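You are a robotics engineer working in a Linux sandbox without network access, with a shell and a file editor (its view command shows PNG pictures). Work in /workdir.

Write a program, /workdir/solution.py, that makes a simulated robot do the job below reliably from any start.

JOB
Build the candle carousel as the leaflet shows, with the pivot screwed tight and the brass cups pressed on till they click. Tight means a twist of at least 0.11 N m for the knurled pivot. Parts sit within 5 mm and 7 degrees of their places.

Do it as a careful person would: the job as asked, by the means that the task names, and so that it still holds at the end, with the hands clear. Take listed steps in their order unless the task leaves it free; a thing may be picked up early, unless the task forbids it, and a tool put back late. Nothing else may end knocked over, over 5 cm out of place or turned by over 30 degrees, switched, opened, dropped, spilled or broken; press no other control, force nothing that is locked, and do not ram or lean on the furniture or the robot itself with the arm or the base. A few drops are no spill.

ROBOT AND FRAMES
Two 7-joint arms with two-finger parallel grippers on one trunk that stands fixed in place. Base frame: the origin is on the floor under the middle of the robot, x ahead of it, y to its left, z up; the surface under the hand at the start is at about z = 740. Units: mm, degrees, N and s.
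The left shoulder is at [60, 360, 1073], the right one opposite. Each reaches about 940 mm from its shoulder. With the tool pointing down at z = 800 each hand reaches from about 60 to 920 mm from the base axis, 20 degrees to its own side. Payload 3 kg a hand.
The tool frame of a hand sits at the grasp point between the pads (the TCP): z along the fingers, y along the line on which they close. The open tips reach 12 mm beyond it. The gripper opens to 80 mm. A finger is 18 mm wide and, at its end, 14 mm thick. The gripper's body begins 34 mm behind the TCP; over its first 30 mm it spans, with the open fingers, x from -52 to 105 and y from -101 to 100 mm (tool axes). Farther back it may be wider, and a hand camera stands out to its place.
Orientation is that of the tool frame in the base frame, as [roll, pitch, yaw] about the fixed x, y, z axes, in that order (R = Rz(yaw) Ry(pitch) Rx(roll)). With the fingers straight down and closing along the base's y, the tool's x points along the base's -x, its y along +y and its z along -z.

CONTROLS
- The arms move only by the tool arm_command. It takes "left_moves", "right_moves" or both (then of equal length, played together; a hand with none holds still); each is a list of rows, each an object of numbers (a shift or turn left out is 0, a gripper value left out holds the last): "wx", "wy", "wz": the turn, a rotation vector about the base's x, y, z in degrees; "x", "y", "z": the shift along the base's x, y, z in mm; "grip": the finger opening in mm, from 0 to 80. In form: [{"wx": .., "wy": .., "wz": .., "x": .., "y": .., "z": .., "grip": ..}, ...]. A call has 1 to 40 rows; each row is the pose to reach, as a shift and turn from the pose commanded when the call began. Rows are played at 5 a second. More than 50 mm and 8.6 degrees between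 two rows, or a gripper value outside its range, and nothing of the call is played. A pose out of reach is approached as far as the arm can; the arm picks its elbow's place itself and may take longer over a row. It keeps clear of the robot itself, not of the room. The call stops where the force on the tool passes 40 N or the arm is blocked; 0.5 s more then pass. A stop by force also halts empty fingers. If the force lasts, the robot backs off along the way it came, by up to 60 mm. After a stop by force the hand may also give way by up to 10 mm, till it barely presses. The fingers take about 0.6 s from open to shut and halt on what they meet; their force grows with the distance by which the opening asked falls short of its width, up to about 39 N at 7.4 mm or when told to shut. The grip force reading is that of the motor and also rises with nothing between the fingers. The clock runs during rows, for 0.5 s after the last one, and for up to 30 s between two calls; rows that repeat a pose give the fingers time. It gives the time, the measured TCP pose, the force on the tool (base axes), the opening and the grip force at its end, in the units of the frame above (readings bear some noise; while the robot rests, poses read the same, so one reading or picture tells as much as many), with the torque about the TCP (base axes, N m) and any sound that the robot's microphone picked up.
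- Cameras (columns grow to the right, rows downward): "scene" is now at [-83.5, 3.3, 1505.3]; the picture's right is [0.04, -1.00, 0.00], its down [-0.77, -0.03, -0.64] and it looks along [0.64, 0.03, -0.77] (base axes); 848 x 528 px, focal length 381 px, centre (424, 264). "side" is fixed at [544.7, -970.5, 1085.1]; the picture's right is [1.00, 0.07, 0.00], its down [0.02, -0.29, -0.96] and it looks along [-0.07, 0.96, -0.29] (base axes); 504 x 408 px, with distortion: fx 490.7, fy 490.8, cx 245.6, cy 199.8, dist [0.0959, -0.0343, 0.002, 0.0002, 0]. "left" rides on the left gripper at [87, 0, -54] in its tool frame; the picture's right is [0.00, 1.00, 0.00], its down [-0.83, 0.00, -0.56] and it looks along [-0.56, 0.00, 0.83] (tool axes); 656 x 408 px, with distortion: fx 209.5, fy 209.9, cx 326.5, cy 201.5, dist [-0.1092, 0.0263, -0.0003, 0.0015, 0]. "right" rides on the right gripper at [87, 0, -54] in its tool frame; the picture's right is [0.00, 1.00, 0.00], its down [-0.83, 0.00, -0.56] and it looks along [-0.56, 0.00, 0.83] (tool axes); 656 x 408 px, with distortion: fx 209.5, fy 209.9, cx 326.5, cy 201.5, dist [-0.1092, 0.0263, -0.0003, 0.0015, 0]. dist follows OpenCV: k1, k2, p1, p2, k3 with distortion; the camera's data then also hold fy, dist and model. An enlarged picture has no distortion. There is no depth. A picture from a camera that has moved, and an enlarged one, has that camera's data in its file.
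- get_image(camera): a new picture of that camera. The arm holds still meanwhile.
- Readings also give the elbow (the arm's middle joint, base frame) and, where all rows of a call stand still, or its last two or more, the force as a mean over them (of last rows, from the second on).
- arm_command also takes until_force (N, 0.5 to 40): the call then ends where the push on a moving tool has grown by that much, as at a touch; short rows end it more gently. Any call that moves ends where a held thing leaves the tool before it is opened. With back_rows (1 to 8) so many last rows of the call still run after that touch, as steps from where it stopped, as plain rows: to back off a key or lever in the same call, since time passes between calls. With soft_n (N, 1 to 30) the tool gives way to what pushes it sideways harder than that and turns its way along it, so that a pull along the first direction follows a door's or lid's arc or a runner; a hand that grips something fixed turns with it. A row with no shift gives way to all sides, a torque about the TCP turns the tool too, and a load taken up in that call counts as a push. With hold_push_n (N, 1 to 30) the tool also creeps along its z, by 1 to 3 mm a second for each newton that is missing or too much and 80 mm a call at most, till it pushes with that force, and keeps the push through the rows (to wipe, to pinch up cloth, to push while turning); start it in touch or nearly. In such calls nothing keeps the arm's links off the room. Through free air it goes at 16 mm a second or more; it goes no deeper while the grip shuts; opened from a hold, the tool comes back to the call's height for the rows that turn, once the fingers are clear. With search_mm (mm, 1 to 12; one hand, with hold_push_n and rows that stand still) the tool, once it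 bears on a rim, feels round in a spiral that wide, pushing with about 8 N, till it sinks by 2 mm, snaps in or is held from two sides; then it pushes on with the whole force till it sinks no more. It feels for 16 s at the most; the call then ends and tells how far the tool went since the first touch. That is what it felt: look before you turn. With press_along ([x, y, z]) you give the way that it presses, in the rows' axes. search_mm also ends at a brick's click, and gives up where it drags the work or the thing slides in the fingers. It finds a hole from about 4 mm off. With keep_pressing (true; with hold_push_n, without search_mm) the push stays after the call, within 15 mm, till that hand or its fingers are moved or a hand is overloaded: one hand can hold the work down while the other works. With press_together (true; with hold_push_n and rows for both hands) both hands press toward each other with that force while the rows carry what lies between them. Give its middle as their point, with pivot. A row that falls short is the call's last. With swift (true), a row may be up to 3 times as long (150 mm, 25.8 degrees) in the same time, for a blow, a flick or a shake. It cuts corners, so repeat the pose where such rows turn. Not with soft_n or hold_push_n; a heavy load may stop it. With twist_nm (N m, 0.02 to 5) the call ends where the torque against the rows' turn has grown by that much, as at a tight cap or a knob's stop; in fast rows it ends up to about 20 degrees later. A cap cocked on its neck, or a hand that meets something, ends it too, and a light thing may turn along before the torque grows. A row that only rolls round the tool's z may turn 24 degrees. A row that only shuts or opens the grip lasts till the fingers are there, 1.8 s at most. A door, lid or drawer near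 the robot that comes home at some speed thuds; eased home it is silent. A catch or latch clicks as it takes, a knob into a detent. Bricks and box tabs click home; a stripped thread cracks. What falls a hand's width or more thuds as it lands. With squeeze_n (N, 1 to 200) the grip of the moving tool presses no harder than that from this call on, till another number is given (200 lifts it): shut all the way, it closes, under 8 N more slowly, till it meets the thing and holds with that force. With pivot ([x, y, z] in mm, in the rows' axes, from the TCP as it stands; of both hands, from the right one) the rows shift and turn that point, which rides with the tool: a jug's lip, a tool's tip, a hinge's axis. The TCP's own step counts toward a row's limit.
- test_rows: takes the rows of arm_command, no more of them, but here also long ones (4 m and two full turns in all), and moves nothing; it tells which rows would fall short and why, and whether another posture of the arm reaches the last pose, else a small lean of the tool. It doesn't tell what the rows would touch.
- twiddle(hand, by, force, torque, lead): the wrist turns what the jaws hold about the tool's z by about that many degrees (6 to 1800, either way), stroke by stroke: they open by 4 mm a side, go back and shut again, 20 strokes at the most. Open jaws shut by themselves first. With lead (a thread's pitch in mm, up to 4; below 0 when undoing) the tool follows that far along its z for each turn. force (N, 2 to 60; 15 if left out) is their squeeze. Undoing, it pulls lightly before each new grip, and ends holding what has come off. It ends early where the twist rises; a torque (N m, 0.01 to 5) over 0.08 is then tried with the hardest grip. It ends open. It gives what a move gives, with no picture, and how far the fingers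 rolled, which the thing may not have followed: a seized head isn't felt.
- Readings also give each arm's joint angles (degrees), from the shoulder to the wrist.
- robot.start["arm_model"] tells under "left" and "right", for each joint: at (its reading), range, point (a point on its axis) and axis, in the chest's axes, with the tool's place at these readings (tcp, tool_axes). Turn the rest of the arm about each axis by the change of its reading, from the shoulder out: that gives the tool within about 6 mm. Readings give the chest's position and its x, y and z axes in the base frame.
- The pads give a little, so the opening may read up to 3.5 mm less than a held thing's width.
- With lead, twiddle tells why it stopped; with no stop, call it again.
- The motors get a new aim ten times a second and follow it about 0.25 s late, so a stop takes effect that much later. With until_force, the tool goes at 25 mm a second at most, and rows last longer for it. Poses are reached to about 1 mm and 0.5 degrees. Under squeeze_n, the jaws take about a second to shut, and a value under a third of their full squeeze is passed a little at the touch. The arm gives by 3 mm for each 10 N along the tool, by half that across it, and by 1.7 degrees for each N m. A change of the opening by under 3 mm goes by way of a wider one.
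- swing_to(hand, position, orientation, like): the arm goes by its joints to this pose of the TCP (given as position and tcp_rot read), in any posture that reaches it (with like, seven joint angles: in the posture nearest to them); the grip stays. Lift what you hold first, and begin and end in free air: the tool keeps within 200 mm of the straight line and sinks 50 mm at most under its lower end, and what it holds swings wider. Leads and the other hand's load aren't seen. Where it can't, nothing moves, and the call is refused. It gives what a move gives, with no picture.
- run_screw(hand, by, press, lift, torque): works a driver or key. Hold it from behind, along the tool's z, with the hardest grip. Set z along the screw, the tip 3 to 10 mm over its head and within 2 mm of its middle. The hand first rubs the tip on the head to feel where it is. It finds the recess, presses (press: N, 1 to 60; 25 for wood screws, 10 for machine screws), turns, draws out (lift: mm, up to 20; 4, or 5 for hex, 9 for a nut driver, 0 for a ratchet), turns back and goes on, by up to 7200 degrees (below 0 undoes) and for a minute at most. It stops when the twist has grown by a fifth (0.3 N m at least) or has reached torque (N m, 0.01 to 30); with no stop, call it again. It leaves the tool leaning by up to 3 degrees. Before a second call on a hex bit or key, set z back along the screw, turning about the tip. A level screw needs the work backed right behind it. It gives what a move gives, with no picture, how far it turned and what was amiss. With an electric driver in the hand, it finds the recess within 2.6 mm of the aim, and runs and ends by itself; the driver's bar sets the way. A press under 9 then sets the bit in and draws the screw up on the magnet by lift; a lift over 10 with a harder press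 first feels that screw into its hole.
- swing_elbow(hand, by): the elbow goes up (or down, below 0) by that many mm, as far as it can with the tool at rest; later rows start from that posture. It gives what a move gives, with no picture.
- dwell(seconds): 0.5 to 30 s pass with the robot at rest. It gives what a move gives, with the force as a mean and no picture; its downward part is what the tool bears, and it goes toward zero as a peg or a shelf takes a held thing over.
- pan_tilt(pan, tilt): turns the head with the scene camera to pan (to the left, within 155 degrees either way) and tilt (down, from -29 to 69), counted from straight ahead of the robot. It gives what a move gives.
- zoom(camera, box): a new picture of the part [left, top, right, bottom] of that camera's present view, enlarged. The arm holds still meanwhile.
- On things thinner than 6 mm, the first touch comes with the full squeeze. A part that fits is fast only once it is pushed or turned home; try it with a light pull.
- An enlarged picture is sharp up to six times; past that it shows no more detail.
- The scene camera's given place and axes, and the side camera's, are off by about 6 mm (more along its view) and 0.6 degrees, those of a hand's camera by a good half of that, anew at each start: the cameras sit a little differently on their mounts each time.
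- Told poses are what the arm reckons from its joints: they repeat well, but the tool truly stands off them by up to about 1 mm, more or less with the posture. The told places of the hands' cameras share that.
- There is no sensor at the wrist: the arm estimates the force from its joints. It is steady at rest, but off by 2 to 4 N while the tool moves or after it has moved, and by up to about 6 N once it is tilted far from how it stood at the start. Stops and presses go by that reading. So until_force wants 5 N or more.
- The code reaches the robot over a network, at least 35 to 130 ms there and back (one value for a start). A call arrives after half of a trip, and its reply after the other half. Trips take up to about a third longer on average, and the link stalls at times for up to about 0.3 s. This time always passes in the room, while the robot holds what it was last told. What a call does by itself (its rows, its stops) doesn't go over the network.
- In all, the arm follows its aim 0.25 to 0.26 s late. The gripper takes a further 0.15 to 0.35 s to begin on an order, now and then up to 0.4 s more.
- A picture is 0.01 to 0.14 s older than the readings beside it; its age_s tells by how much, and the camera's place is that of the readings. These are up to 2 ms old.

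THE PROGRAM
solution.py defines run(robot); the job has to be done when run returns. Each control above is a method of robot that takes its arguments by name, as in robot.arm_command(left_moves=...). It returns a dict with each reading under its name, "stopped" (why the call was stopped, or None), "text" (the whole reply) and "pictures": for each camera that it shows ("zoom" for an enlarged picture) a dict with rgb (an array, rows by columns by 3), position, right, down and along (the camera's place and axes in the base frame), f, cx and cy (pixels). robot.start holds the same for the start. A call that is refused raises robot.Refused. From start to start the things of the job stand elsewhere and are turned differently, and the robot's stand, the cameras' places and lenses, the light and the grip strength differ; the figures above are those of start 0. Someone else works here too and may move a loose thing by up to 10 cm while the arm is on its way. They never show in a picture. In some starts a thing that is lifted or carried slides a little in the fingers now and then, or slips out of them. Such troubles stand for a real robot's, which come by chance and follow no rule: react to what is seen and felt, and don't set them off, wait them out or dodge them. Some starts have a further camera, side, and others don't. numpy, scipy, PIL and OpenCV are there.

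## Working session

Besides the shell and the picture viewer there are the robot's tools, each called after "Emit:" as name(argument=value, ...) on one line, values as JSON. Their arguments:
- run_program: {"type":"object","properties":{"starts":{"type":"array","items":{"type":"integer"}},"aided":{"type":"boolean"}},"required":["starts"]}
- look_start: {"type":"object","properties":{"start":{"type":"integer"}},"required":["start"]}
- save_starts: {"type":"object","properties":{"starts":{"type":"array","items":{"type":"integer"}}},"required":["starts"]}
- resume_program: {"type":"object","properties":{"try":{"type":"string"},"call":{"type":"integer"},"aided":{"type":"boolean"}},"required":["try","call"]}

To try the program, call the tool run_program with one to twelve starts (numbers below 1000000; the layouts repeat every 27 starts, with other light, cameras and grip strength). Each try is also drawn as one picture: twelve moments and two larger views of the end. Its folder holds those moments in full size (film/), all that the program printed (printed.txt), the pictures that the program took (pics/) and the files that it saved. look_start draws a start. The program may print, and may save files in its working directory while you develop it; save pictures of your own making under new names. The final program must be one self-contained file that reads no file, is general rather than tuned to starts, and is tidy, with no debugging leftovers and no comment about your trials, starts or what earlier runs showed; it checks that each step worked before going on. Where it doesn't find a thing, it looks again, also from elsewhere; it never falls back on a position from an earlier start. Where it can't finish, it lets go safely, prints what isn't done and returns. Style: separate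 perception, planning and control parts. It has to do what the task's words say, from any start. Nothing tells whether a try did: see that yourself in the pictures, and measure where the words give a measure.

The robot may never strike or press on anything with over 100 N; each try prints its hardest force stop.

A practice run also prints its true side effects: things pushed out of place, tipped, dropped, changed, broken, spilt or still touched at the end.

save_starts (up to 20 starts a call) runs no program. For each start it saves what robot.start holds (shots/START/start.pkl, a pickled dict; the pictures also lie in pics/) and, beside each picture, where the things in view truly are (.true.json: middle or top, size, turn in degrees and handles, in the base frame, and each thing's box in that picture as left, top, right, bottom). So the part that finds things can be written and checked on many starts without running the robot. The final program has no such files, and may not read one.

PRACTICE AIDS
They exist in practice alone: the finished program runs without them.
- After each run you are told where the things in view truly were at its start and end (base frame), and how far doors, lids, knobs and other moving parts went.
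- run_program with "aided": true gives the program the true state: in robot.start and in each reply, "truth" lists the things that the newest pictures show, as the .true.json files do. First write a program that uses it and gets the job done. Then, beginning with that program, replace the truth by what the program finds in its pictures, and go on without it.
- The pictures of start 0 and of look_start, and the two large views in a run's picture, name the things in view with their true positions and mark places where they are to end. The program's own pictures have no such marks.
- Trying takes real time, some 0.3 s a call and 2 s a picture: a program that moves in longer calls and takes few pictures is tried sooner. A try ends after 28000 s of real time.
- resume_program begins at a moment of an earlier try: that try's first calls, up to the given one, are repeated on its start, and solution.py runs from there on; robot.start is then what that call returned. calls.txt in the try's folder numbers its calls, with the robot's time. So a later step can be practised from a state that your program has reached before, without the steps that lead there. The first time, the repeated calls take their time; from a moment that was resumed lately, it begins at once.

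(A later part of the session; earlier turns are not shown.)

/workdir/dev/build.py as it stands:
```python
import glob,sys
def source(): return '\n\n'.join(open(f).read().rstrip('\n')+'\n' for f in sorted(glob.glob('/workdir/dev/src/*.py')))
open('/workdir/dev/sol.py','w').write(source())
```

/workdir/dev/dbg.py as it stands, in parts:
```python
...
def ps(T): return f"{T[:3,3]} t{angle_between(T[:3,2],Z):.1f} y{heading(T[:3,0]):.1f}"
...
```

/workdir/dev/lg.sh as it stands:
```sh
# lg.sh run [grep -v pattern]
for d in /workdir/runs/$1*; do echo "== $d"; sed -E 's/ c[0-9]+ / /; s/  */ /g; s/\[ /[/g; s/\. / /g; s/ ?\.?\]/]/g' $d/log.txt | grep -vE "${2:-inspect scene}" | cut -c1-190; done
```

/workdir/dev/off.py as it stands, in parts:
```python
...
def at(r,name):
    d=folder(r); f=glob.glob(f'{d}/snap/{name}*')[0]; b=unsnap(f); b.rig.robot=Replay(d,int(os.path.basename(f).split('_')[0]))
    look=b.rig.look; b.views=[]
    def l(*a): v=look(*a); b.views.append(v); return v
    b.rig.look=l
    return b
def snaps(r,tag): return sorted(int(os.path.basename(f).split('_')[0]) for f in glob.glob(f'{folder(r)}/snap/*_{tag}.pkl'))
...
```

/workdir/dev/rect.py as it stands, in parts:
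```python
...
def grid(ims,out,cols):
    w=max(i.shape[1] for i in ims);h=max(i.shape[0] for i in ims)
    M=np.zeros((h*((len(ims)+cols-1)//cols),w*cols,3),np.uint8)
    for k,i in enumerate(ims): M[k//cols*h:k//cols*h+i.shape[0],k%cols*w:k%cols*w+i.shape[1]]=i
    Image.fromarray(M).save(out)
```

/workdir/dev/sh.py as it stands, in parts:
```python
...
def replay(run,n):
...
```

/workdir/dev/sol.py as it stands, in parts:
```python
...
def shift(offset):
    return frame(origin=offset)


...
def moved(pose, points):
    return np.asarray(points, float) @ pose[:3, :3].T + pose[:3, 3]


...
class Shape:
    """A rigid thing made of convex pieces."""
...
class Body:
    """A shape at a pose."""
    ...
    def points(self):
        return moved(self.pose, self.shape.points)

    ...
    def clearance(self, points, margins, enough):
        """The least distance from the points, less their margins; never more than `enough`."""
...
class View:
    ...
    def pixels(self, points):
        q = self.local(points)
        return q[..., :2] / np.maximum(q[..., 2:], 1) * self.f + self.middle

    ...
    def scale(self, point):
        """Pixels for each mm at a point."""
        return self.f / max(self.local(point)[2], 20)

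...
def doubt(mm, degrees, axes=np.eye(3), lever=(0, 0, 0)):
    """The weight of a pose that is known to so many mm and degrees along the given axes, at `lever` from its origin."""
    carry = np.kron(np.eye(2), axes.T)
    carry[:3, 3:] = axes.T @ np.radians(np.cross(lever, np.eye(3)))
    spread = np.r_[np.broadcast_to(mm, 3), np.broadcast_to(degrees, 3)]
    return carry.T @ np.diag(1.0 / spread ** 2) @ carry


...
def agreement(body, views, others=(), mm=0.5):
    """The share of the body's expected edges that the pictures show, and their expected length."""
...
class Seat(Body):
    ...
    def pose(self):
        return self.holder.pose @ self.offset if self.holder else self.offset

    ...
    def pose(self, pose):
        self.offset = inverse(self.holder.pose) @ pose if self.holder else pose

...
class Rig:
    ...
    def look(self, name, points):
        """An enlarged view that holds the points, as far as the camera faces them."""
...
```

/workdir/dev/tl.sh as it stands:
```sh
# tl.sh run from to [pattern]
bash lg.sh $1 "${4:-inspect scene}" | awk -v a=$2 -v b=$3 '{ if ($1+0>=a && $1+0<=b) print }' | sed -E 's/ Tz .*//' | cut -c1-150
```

```bash
cd /workdir/dev; bash tl.sh 027_start10 700 775 | cut -c1-135;  bash tl.sh 027_start10 1020 1345 | cut -c1-135
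```

```text
701s #476 !! left ['stopped in row 16 (left hand): the arm was blocked; the commanded pose is now the measured one'] [434.2 315.9 1197.
708s #480 study cactus [485.8 -427.5 775.1] [-0 -0 -112.7] 0.99 moved [1.3 0.9] ([486.0, -427.0, 775.0], -47.0, 0)
708s #480 plan cactus 1 right cost 1.1 pick [487 -429 790] lean33 yaw135 0.1 put [613 -69 824] lean33 yaw165 0.8 
716s #485 load cactus w15.0 0.91 d [1 0 -0.1] [-0 1.3 0]
722s #487 load cactus w15.0 0.79 d [-0.4 0.1 0.4] [-0.2 -0.7 0.1]
722s #489 holder turntable [576.8 -60.1 782.9] t0.3 y-135.1 0.96/263 [-0.4 0.1 16]
725s #491 load cactus w15.0 0.81 d [0.1 -0 0] [0 1.3 -0]
725s #493 holder turntable [577 -59.9 783.1] t0.1 y-134.5 0.93/238 [-0.4 0.1 16]
736s #502 lower 8.6/0 6.2/0 3.2/-1 0.7/-1 -0.8/0 -1.0/4 -1.0/6 -1.0/2 False
739s #506 holder turntable [577 -60.2 782.9] t0.2 y-133.6 0.93/261 [-0.4 0.1 16]
739s #507 confirm cactus True [611.1 -68.4 809.6] ([611.0, -68.0, 809.0], -2.0, 0)
739s #507 >> a cactus is in place
739s #507 plan hub 1 None
755s #511 inspect left +hub[518 140 757]t0
755s #512 study hub [517.8 140.1 757.2] [-0 0 120.4] 0.74 moved [0.8 0.4] ([518.0, 140.0, 757.0], -90.0, 0)
755s #512 >> trying again: no hub can be grasped
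755s #512 plan hub 1 left cost 1.8 pick [518 140 765] lean0 yaw-30 0.9 put [577 -60 927] lean0 yaw-44 0.9 
760s #515 study hub [517.6 140 757.4] [-0 0 120.2] 0.80 moved [0.6 0.3] ([518.0, 140.0, 757.0], -90.0, 0)
760s #515 plan hub 1 left cost 1.1 pick [518 140 765] lean0 yaw-30 0.2 put [577 -60 927] lean0 yaw-44 1.0 
767s #520 load hub w55.4 0.96 d [-0.4 0 -0.2] [-0.2 -0.2 0.1]
772s #522 load hub w55.4 0.95 d [-0 0 0] [-0.1 0 0.1]
772s #524 holder turntable [577.2 -59.8 783.1] t0.1 y-133.8 0.81/370 [-0.5 -0.2 15.9]
775s #526 load hub w55.4 0.93 d [-0 0 -0] [-0 0 0]
775s #528 holder turntable [577.5 -59.7 783.1] t0.1 y-133.8 0.86/336 [-0.4 -0.2 15.9]
1029s #713 study vane [376.8 -8.8 750.6] [-28.2 4.3 -74.8] 0.99 moved [0.4 1] ([377.0, -8.0, 751.0], -75.0, 29)
1029s #713 plan vane 1 right cost 2.8 pick [372 14 764] lean6 yaw105 1.8 put [586 -118 940] lean0 yaw106 0.8 
1036s #718 load vane w10.2 0.09 d [0 0 0] [0 0 0]
1041s #720 load vane w10.2 0.08 d [0 0 0] [0 0 0]
1041s #723 holder hub [575.1 -79 910.1] t0.4 y-44.5 0.64/204 [0.7 0.5 127.5]
1045s #725 load vane w10.2 0.08 d [0 0 0] [0 0 0]
1045s #728 holder hub [575.2 -78.3 910.2] t0.5 y-44.8 0.92/123 [0.3 0.5 127.7]
1053s #732 lower 14.3/1 14.4/5 14.6/3 False
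1054s #734 load vane w7.0 0.96 d [-0.4 -0 0.2] [-0.1 -5.1 0.1]
1054s #737 holder hub [574.7 -78.5 910.3] t0.1 y-27.2 0.81/167 [0.3 0.2 127.8]
1054s #737 >> trying again: the vane or its seat has moved
1054s #738 load vane w7.0 0.92 d [-0 0 0.1] [-0.1 -0.1 0]
1060s #740 load vane w7.0 0.97 d [0.2 0.1 -0.3] [-0.1 -0.1 -0.1]
1060s #743 holder hub [575 -78.2 910.2] t0.2 y-27.3 0.80/192 [0.2 -0.3 127.8]
1064s #745 load vane w7.0 0.96 d [-0 0 0.1] [-0.1 -0 -0]
1064s #748 holder hub [575.2 -78.4 910.2] t0.4 y-26.7 0.72/178 [0.3 0.1 127.5]
1069s #751 lower 18.1/12 18.2/8 False
1071s #753 load vane w7.0 0.94 d [-0.6 -0 -5.4] [0.1 -14.3 -0]
1071s #756 holder hub [576.4 -77.1 910.9] t0.3 y-26.1 0.59/164 [-1.2 0.8 128.4]
1071s #756 >> trying again: the vane or its seat has moved
1071s #757 load vane w7.0 0.95 d [0 -0 -0] [-0 -0.1 0]
1076s #758 travel off [2.3 0.3] [30.6 13.4 -1.1 116.9 -25.8 50.5 -77.3]
1076s #759 load vane w7.0 0.99 d [-0.1 -0.1 0.1] [-0.1 -0.3 0.2]
1076s #762 holder hub [574.7 -79.5 910.7] t0.7 y-27.4 0.90/100 [0.4 0.1 127.9]
1081s #764 load vane w7.0 0.98 d [0.1 -0 -0.3] [0 -0.3 0]
1081s #767 holder hub [574.7 -79.4 910.7] t0.6 y-27.4 0.80/192 [0.8 -0.1 127.9]
1093s #776 lower 15.3/-1 12.4/-1 9.7/-0 2.9/0 0.7/-0 0.5/2 0.4/5 0.4/2 False
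1096s #781 holder hub [574.9 -79.1 910.7] t0.5 y-28.1 0.80/411 [0.6 0 128]
1096s #782 confirm vane True [609.7 -134.9 926.8] ([610.0, -134.0, 926.0], -58.0, 3)
1096s #782 >> a vane is in place
1096s #782 plan vane 1 left cost 5.3 pick [382 286 772] lean27 yaw-89 2.9 put [560 -108 940] lean12 yaw-118 1.6 
1109s #786 study vane [385.5 257.7 755] [-1.6 11.6 -91.9] 0.90 moved [0.4 0.2] ([386.0, 258.0, 755.0], -92.0, 12)
1109s #786 plan vane 1 left cost 4.5 pick [385 288 773] lean26 yaw-92 2.1 put [560 -108 940] lean12 yaw-118 1.6 
1113s #788 !! left ["stopped in row 5 (left hand): the force on the tool changed by as much as was asked; the commanded pose now lies o
1116s #792 study vane [385.4 257.7 755.2] [-1.6 11.7 -91.9] 0.84 moved [1.4 0.7] ([386.0, 258.0, 755.0], -92.0, 12)
1116s #792 >> trying again: the left arm stopped: stopped in row 5 (left hand): the force on the tool changed by as much as was asked; 
1116s #792 plan vane 1 left cost 5.0 pick [389 289 774] lean13 yaw-89 2.6 put [560 -107 940] lean12 yaw-118 1.6 
1120s #795 study vane [385.7 257.6 754.9] [-1.8 11.5 -91.9] 0.91 moved [3.5 0.5] ([386.0, 258.0, 755.0], -92.0, 12)
1120s #795 plan vane 1 left cost 4.2 pick [389 289 774] lean13 yaw-89 1.8 put [560 -107 940] lean12 yaw-118 1.5 
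1124s #797 !! left ["stopped in row 4 (left hand): the force on the tool changed by as much as was asked; the commanded pose now lies o
1126s #801 study vane [385.7 257.4 754.8] [-1.7 11.4 -92] 0.91 moved [2 0.7] ([386.0, 258.0, 755.0], -92.0, 12)
1126s #801 >> trying again: the left arm stopped: stopped in row 4 (left hand): the force on the tool changed by as much as was asked; 
1126s #801 plan vane 1 left cost 5.3 pick [389 289 773] lean13 yaw91 3.0 put [559 -53 940] lean12 yaw-58 1.5 
1134s #804 study vane [385.1 256 753.5] [-4.8 13.4 -92.1] 0.58 moved [3.3 2.5] ([386.0, 258.0, 755.0], -92.0, 12)
1134s #804 plan vane 1 left cost 7.1 pick [383 284 771] lean56 yaw-86 4.0 put [559 -109 939] lean36 yaw-118 1.9 
1161s #808 study vane [385.5 257.5 754.8] [-1.9 11.3 -91.9] 0.97 moved [0.2 0.2] ([386.0, 258.0, 755.0], -92.0, 12)
1161s #808 plan vane 1 left cost 5.1 pick [389 289 773] lean14 yaw91 2.8 put [559 -53 940] lean12 yaw-58 1.4 
1169s #812 study vane [385 256.1 753.6] [-4.8 13.2 -92.1] 0.57 moved [2.6 2.9] ([386.0, 258.0, 755.0], -92.0, 12)
1169s #812 plan vane 1 left cost 7.1 pick [383 285 771] lean56 yaw-86 4.0 put [559 -109 939] lean36 yaw-118 1.9 
1187s #816 study vane [385.7 257.5 754.7] [-1.9 11.1 -92.1] 0.97 moved [0.4 0.3] ([386.0, 258.0, 755.0], -92.0, 12)
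1187s #816 plan vane 1 left cost 5.0 pick [389 289 773] lean14 yaw91 2.8 put [559 -53 940] lean12 yaw-58 1.4 
1195s #820 study vane [385 256.2 753.4] [-4.8 13.2 -92.1] 0.56 moved [2.9 0.6] ([386.0, 258.0, 755.0], -92.0, 12)
1195s #820 plan vane 1 left cost 7.2 pick [383 285 771] lean56 yaw-86 4.0 put [559 -109 939] lean36 yaw-118 1.9 
1213s #824 study vane [385.6 257.8 754.8] [-1.8 11.1 -92.1] 0.96 moved [0.1 0.3] ([386.0, 258.0, 755.0], -92.0, 12)
1213s #824 plan vane 1 left cost 4.9 pick [389 289 773] lean14 yaw91 2.7 put [559 -53 940] lean12 yaw-58 1.4 
1221s #828 study vane [385.1 256 753.5] [-4.6 13.3 -92.2] 0.56 moved [3.3 1.9] ([386.0, 258.0, 755.0], -92.0, 12)
1221s #828 plan vane 1 left cost 7.2 pick [383 284 771] lean56 yaw-86 4.0 put [559 -109 939] lean36 yaw-118 1.9 
1239s #832 study vane [385.5 257.7 754.9] [-1.8 11.2 -92] 0.96 moved [0.1 0.3] ([386.0, 258.0, 755.0], -92.0, 12)
1239s #832 >> trying again: no vane can be grasped
1239s #832 plan vane 1 left cost 5.0 pick [389 289 773] lean14 yaw91 2.8 put [559 -53 940] lean12 yaw-58 1.4 
1247s #836 study vane [385 256.3 753] [-5.4 13.2 -92] 0.55 moved [2.3 0.8] ([386.0, 258.0, 755.0], -92.0, 12)
1247s #836 plan vane 1 left cost 7.3 pick [383 285 771] lean55 yaw-86 4.2 put [559 -109 939] lean36 yaw-118 1.9 
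1265s #840 study vane [385.6 257.6 754.8] [-1.8 11.1 -92.1] 0.97 moved [0.2 0.2] ([386.0, 258.0, 755.0], -92.0, 12)
1265s #840 plan vane 1 left cost 5.0 pick [389 289 773] lean14 yaw91 2.8 put [559 -53 940] lean12 yaw-58 1.4 
1273s #844 study vane [385.1 256.3 753.5] [-4.7 13.4 -92.3] 0.52 moved [2.8 1.6] ([386.0, 258.0, 755.0], -92.0, 12)
1273s #844 plan vane 1 left cost 7.1 pick [383 285 771] lean56 yaw-86 4.0 put [559 -109 939] lean36 yaw-118 1.9 
1292s #848 study vane [385.7 257.6 754.8] [-1.8 11.3 -92] 0.96 moved [0.1 0.3] ([386.0, 258.0, 755.0], -92.0, 12)
1292s #848 plan vane 1 left cost 5.0 pick [389 289 773] lean14 yaw91 2.8 put [559 -53 940] lean12 yaw-58 1.4 
1301s #852 study vane [384.7 256.3 751.9] [-8.2 14.7 -91.7] 0.60 moved [2.8 1.4] ([386.0, 258.0, 755.0], -92.0, 12)
1301s #852 plan vane 1 left cost 9.6 pick [383 284 771] lean56 yaw-87 6.4 put [559 -109 939] lean36 yaw-118 1.9 
1313s #856 study vane [385.5 257.7 754.9] [-1.6 11.4 -91.9] 0.97 moved [0.2 0.2] ([386.0, 258.0, 755.0], -92.0, 12)
1313s #856 plan vane 1 left cost 5.0 pick [385 287 773] lean48 yaw-90 1.9 put [559 -109 939] lean36 yaw-118 1.8 
1318s #859 !! left ["stopped in row 4 (left hand): the force on the tool changed by as much as was asked; the commanded pose now lies o
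1321s #863 study vane [386 258.8 754.4] [5.5 4.2 -94.5] 0.62 moved [1.6 3.5] ([386.0, 258.0, 755.0], -92.0, 12)
1321s #863 >> trying again: the left arm stopped: stopped in row 4 (left hand): the force on the tool changed by as much as was asked; 
1321s #863 plan vane 1 left cost 4.6 pick [387 291 769] lean7 yaw-95 2.4 put [560 -108 940] lean0 yaw-118 1.7 
1325s #866 study vane [385.7 257.5 754.7] [-1.7 11.3 -92] 0.94 moved [5 1.3] ([386.0, 258.0, 755.0], -92.0, 12)
1325s #866 plan vane 1 left cost 5.2 pick [389 289 773] lean13 yaw91 2.9 put [559 -53 940] lean12 yaw-58 1.4 
1333s #869 study vane [384.3 256.1 751.8] [-8.2 14.6 -91.9] 0.61 moved [2.1 1.2] ([386.0, 258.0, 755.0], -92.0, 12)
1333s #869 plan vane 1 None
1343s #871 inspect left +vane[386 257 754]t11
1343s #872 study vane [385.8 257.5 754.5] [-1.7 11.3 -92] 0.97 moved [1.2 0.7] ([386.0, 258.0, 755.0], -92.0, 12)
1343s #872 >> trying again: no vane can be grasped
1343s #872 plan vane 1 left cost 5.1 pick [389 289 773] lean13 yaw91 2.9 put [559 -53 940] lean12 yaw-58 1.4 
```

```bash
cd /workdir/dev; grep -h 'blocked' ../runs/027*/log.txt | cut -c1-250; grep -B3 'blocked' ../runs/027_start10/log.txt | head -3 | cut -c1-150;  grep 'changed by' ../runs/027_start10/log.txt | grep '!!' | sed -E 's/\[".*"\]//' | head -4; cat sh.py; python sh.py 027_start10 785 794 803 855
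```

```text
701s #476 c95   !! left ['stopped in row 16 (left hand): the arm was blocked; the commanded pose is now the measured one'] [ 434.2  315.9 1197.4] [ 40.7 -37.5 -25.3 131.5 -15.3  83.5  28.7] 19.5
680s #467 c92  holder turntable [576.9 -59.7 783.1] t0.1 y104.4 0.84/398 [-0.5 -0.3 15.8] Tz -0.09 19.5
693s #475 c94  holder turntable [577.4 -59.3 783. ] t0.1 y-135.5 0.84/402 [-0.2  0.3 15.8] Tz -0.08 19.5
693s #475 c95 plan cactus 1 right cost 2.2 pick [ 489. -429.  789.] lean33 yaw120 1.0 put [613. -69. 824.] lean33 yaw165 1.0 
1113s #788 c187   !! left  [383.7 283.8 782.6] [ -2.5  11.9  16.9 158.  -81.   28.8   0.4] 19.2
1124s #797 c189   !! left  [392.4 288.6 788.4] [ -5.9  11.2  15.8 157.3  -1.5  24.8 -78. ] 18.9
1318s #859 c275   !! left  [383.5 276.1 782.3] [  8.6  20.4  22.1 149.9 -68.6  59.1   4.1] 19.2
1491s #907 c343   !! left  [393.3 288.6 788.3] [ -9.   11.5  18.4 157.2  -2.9  24.8 103.1] 18.2
"""sh.py run call...: replay the measuring step that ends at or after each call and show its last view"""
from off import *
import sys
def replay(run,n):
    d=folder(run); c=sorted((int(os.path.basename(f).split('_')[0]),os.path.basename(f)[:-4]) for f in glob.glob(d+'/snap/*.pkl') if f.split('_')[-1][:-4] in('load','holders','confirm','inspect'))
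    name=[x for k,x in c if k<n][-1]; b=at(run,name); e=b.eyes; tag=name.split('_')[1]; sc=b.scene
    arm=next((a for a in b.arms if a.load),None); held=[Body(arm.load.shape,arm.pose@arm.load.pose)] if arm else []; r=None
    try:
        if tag=='load': e.measure_load(arm); B=[Body(arm.load.shape,arm.pose@arm.load.pose)]; O=[]
        elif tag=='holders':
            s=e.args[1] if getattr(e.args[1].shape,'repeat',0) in(60,120) else sc.base
            O=[t for t in sc.things() if t is not s and t not in s.fixtures()]+held; B=[s.assembly()]; e.measure_holders(*e.args); B=[s.assembly()]
        elif tag=='confirm': r=e.confirm(*e.args); B=[e.args[1]]; O=sc.things()
        else: e.inspect(*e.args); B=sc.loose; O=sc.things()
    except (Mishap,KeyError,AttributeError) as x: r="fail"
    v=b.views[0 if tag=='holders' and s is sc.base else -1]
    return b,v,B,O,r,name
if __name__=='__main__':
    ims=[]
    for a in sys.argv[1:]:
        if '_' in a: run=a; continue
        b,v,B,O,r,name=replay(run,int(a)); im=overlay(v,B,O); k=min(480/im.shape[1],340/im.shape[0]); im=cv2.resize(im,None,fx=k,fy=k,interpolation=cv2.INTER_AREA)
        o=np.zeros((340,480,3),np.uint8); o[:im.shape[0],:im.shape[1]]=im; cv2.putText(o,f'{name} {r or ""} '+('%.2f/%.0f'%agreement(B[0],[v],O) if B else ''),(2,14),0,.5,(255,0,0)); ims.append(o)
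    grid(ims,'/workdir/v/a.png',min(3,len(ims)))
```

View /workdir/v/a.png

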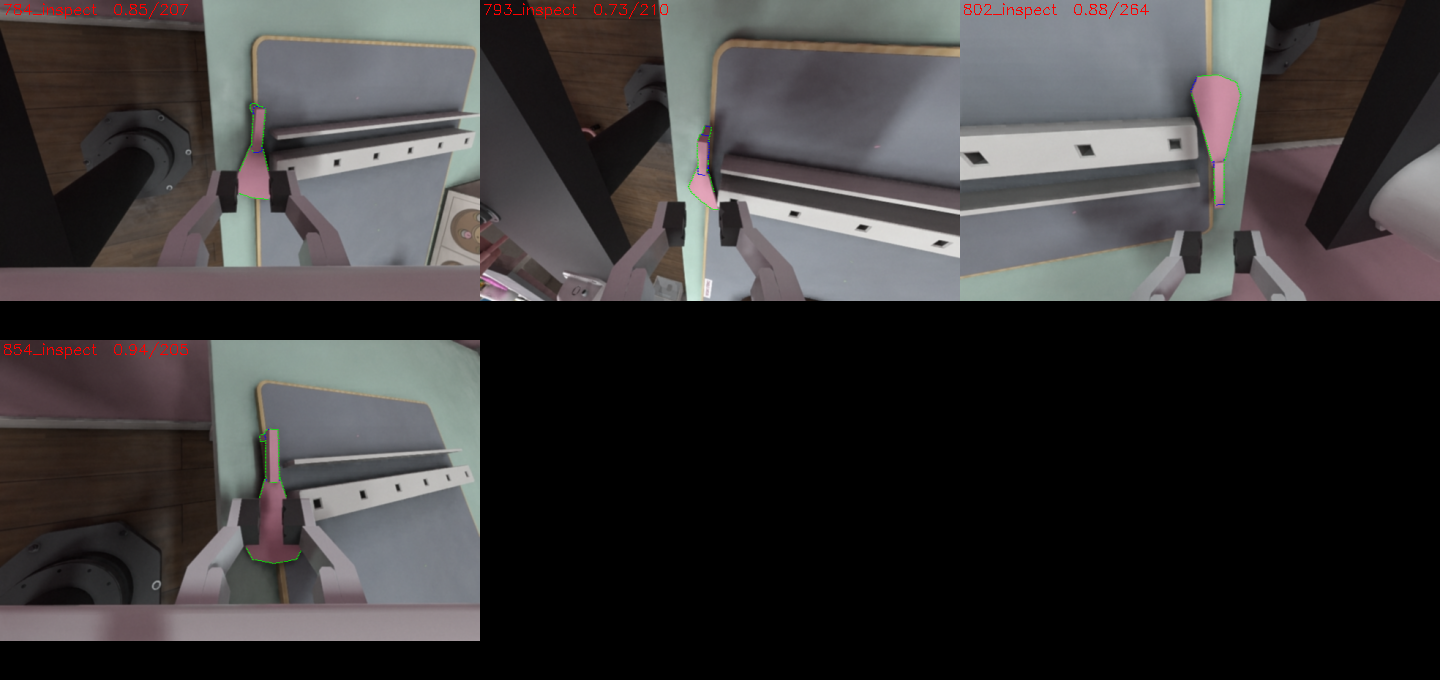

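```bash
cd /workdir/dev; cat > t16.py <<'F'
from off import *
from sh import replay
import sys
V=[]; 
for n in (785,794,803,631):
    b,v,B,O,r,name=replay('027_start10',n); V.append(v)
sc=b.scene; print(ps(sc.origin))
def draw(v,solids,cols):
    im=np.clip(v.rgb,0,255).astype(np.uint8); im=cv2.resize(im,None,fx=3,fy=3,interpolation=cv2.INTER_CUBIC)
    for s,c in zip(solids,cols):
        for e in s.edges:
            p=v.pixels(moved(sc.origin,s.points[e[:2]]))*3+1; cv2.line(im,tuple(map(int,p[0])),tuple(map(int,p[1])),c,1)
    c=v.pixels(moved(sc.origin,(-165,325,-5)))*3; h=int(45*v.scale(moved(sc.origin,(-165,325,-5)))*3); M=np.float32([[200/h,0,200-c[0]*200/h],[0,200/h,200-c[1]*200/h]])
    return cv2.warpAffine(cv2.GaussianBlur(im,(0,0),.6),M,(400,400))
S=eval(sys.argv[1])
grid([draw(v,S,[(255,0,0),(0,160,0),(0,0,255)]) for v in V],'/workdir/v/a.png',4)
F
python t16.py "[box((-180, 110), (293.5, 317), (-18, 3.6)),box((-180, 110), (337, 341), (-18, 3.6))]"
```

```text
[583.1 -60.2 766.7] t0.0 y0.4
```

View /workdir/v/a.png

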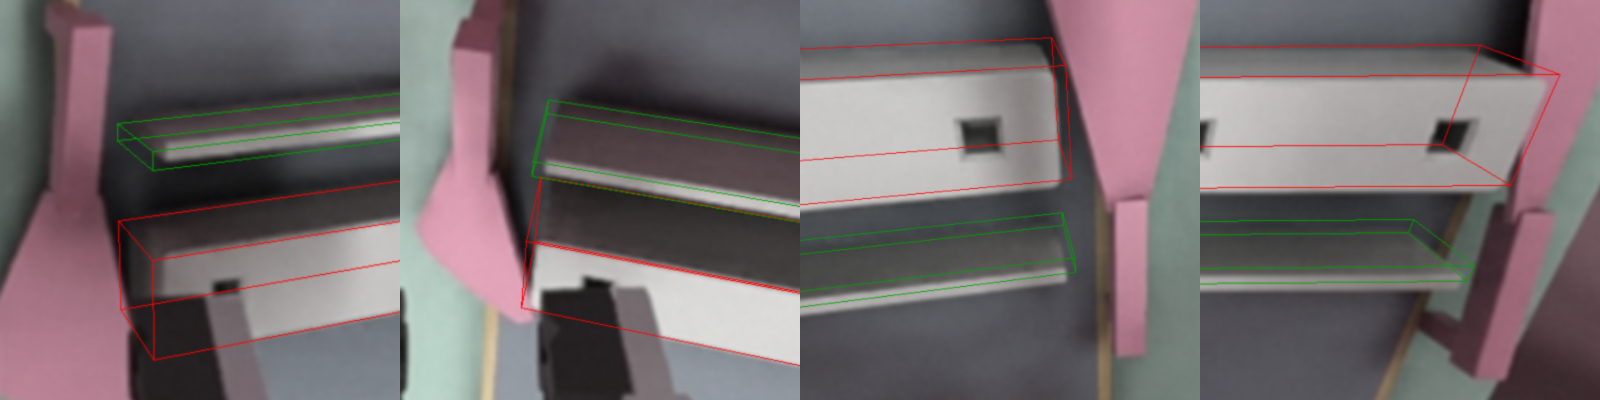

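```bash
cd /workdir/dev; cat ed.py; grep -n "^def \|^class \|    def " src/c_vision.py; sed -n '/^def doubt/,$p' src/c_vision.py
```

```text
import subprocess
def sub(name,*pairs):
    import glob
    p=glob.glob(f'/workdir/dev/src/{name}*.py')[0] if len(name)==1 else '/workdir/dev/'+name
    s=open(p).read()
    for a,b in zip(pairs[::2],pairs[1::2]):
        if isinstance(a,tuple):
            i=s.index(a[0]); j=s.index(a[1],i+1) if a[1] else len(s); s=s[:i]+b+s[j:]
        else:
            assert s.count(a)==1,(s.count(a),a)
            s=s.replace(a,b)
    open(p,'w').write(s); subprocess.run(['python','/workdir/dev/build.py'])
24:def likeness(rgb, stuff):
35:class Standpoint:
41:class View:
44:    def __init__(self, picture, standpoint, balance=(1, 1, 1), screens=()):
51:    def eye(self):
54:    def local(self, points):
57:    def pixels(self, points):
61:    def rays(self, pixels):
65:    def on_level(self, pixels, z):
69:    def scale(self, point):
73:    def contains(self, pixels, margin=0):
76:    def clipped(self, starts, ends):
86:    def colours(self, pixels):
91:    def shrunk(self, factor):
98:    def hiding(self, body, others):
108:    def polygons(self, body, stuff=None):
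124:    def patch(self, part, size, corner=(0, 0)):
133:    def depth(self, bodies, pixels):
139:class Edges:
150:def expected_edges(body, view, screens, most=260):
180:def measure_edges(edges, view, reach):
205:def doubt(mm, degrees, axes=np.eye(3), lever=(0, 0, 0)):
213:def fit(bodies, views, reach, priors, others=()):
261:def agreement(body, views, others=(), mm=0.5):
274:def painted(polygons, size, corner=(0, 0), grow=0):
282:def disc(radius):
286:def told_pose(picture):
291:def tool_pose(reading, side):
def doubt(mm, degrees, axes=np.eye(3), lever=(0, 0, 0)):
    """The weight of a pose that is known to so many mm and degrees along the given axes, at `lever` from its origin."""
    carry = np.kron(np.eye(2), axes.T)
    carry[:3, 3:] = axes.T @ np.radians(np.cross(lever, np.eye(3)))
    spread = np.r_[np.broadcast_to(mm, 3), np.broadcast_to(degrees, 3)]
    return carry.T @ np.diag(1.0 / spread ** 2) @ carry


def fit(bodies, views, reach, priors, others=()):
    """Moves the bodies, and the standpoints within their slack, till the edges match the pictures.

    The poses must be right to about `reach` mm; `priors` tell how well each is known.
    """
    standpoints = list({id(view.standpoint): view.standpoint for view in views}.values())
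    movers = [*bodies, *standpoints]
    priors = [*priors, *(doubt(*s.slack) for s in standpoints)]
    prior = np.zeros((6 * len(movers),) * 2)
    for i, block in enumerate(priors):
        prior[6 * i:6 * i + 6, 6 * i:6 * i + 6] = block
    first = [mover.pose for mover in movers]
    sights = [(view, i, body, view.hiding(body, [*bodies, *others])) for view in views for i, body in enumerate(bodies)]
    for mm in [reach * 0.6 ** i for i in range(12) if reach * 0.6 ** i > 0.55] + [0.5, 0.4]:
        slopes, offsets, weights, widths = [], [], [], []
        for view, i, body, screens in sights:
            edges = expected_edges(body, view, screens)
            if len(edges.points) < 8:
                continue
            scale = view.scale(edges.points.mean(0))
            measure_edges(edges, view, max(2.5, mm * scale))
            q = view.local(edges.points)
            pull = np.c_[edges.normals, -(edges.normals * q[:, :2]).sum(1) / q[:, 2]] * view.f / q[:, 2:]
            pull = pull @ view.standpoint.pose[:3, :3].T
            slope = np.zeros((len(q), len(prior)))
            for k, sign in ((i, 1), (movers.index(view.standpoint), -1)):
                lever = np.radians(np.cross(edges.points - movers[k].pose[:3, 3], pull))
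                slope[:, 6 * k:6 * k + 6] = sign * np.c_[pull, lever]
            noise = np.hypot(0.35, 0.1 * scale)
            slopes.append(slope)
            offsets.append(edges.offsets)
            weights.append(edges.weights / noise ** 2 * min(0.3, 30 / len(q)))
            widths.append(np.full(len(q), max(1.5 * noise, 0.3 * mm * scale)))
        if not slopes:
            break
        slope, offset, weight, width = map(np.concatenate, (slopes, offsets, weights, widths))
        strayed = np.concatenate([np.r_[m.pose[:3, 3] - p[:3, 3], turn_of(m.pose @ inverse(p))]
                                  for m, p in zip(movers, first)])
        damping = np.diag(np.tile([1, 1, 1, 0.2, 0.2, 0.2], len(movers))) * 0.3 / max(mm, 1) ** 0.5
        change = np.zeros(len(prior))
        for widen in (3, 1.5, 1, 1):
            trust = weight / (1 + ((offset - slope @ change) / (1.5 * widen * width)) ** 2) ** 2
            information = (slope.T * trust) @ slope + prior
            change = np.linalg.solve(information + damping, slope.T @ (trust * offset) - prior @ strayed)
        for mover, delta in zip(movers, change.reshape(-1, 6)):
            mover.pose = shift(delta[:3]) @ turn(delta[3:], mover.pose[:3, 3]) @ mover.pose


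def agreement(body, views, others=(), mm=0.5):
    """The share of the body's expected edges that the pictures show, and their expected length."""
    found = expected = 0.0
    for view in views:
        edges = expected_edges(body, view, view.hiding(body, others))
        if len(edges.points) >= 8:
            limit = max(1.0, mm * view.scale(body.centre))
            measure_edges(edges, view, 2.5 * limit)
            found += edges.spacing * (np.clip(edges.weights / 0.25, 0, 1) ** 2 * (abs(edges.offsets) < limit)).sum()
            expected += edges.spacing * len(edges.points)
    return found / max(expected, 1), expected


def painted(polygons, size, corner=(0, 0), grow=0):
    """A mask of the polygons, grown by so many pixels."""
    mask = np.zeros((size[1], size[0]), np.uint8)
    for polygon in polygons:
        cv2.fillConvexPoly(mask, np.int32(np.round((polygon - corner) * 4)), 1, shift=2)
    return (cv2.dilate(mask, disc(grow)) if grow else mask) > 0


def disc(radius):
    return cv2.getStructuringElement(cv2.MORPH_ELLIPSE, (2 * int(round(radius)) + 1,) * 2)


def told_pose(picture):
    u, _, vt = np.linalg.svd(np.c_[picture["right"], picture["down"], picture["along"]])
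    return frame(u @ vt, picture["position"])


def tool_pose(reading, side):
    rotation = Rotation.from_euler("xyz", reading[side + "_tcp_rot"], degrees=True).as_matrix()
    return frame(rotation, reading[side + "_position"])
```

```bash
cd /workdir/dev; cat > t16.py <<'F'
from off import *
from sh import replay
BAR=Shape('bar',[box((-179, 109), (293.3, 317.3), (-18, 3.6),'white')],RACK.marks); RAIL=Shape('rail',[box((-179, 109), (338.3, 342.3), (-18, 3.6),'white')])
for run in ('027_start10','027_start8','027_start9'):
    V=[]
    for n in snaps(run,'inspect'):
        b=at(run,f'{n}_inspect')
        if b.eyes.args[0]=='left' and b.scene.holders[0].clearance(b.eyes.args[1][None],np.zeros(1),60)<60 and len(V)<9:
            v=b.rig.look('left',b.eyes.args[1][None]); v.screens=v.screens+[Body(p.shape,p.pose) for p in b.scene.loose]; v.standpoint.slack=(0.4,.05); V.append(v)
    o=b.scene.origin; T=shift(o[:3,3]); B=[Body(BAR,T),Body(RAIL,T)]
    fit(B,V,3,[doubt(2,.01)]*2); print(run,ps(o),len(V),[(x.pose[:3,3]-T[:3,3],'%.2f'%agreement(x,V,B)[0]) for x in B])
F
python t16.py
```

```text
027_start10 [583.1 -60.2 766.7] t0.0 y0.4 9 [(array([-0.4, -0.2,  0.2]), '0.76'), (array([-0.8, -0.7,  0.5]), '0.77')]
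027_start8 [682.5  41.4 767.4] t0.0 y0.1 3 [(array([ 0.7, -1.3, -0.6]), '0.91'), (array([ 1.5, -1.7, -0.4]), '0.83')]
027_start9 [682.8 -59.8 767.3] t0.0 y0.1 6 [(array([ 0.1, -0.3, -0.1]), '0.80'), (array([ 1.2, -0.9, -0.1]), '0.68')]
```

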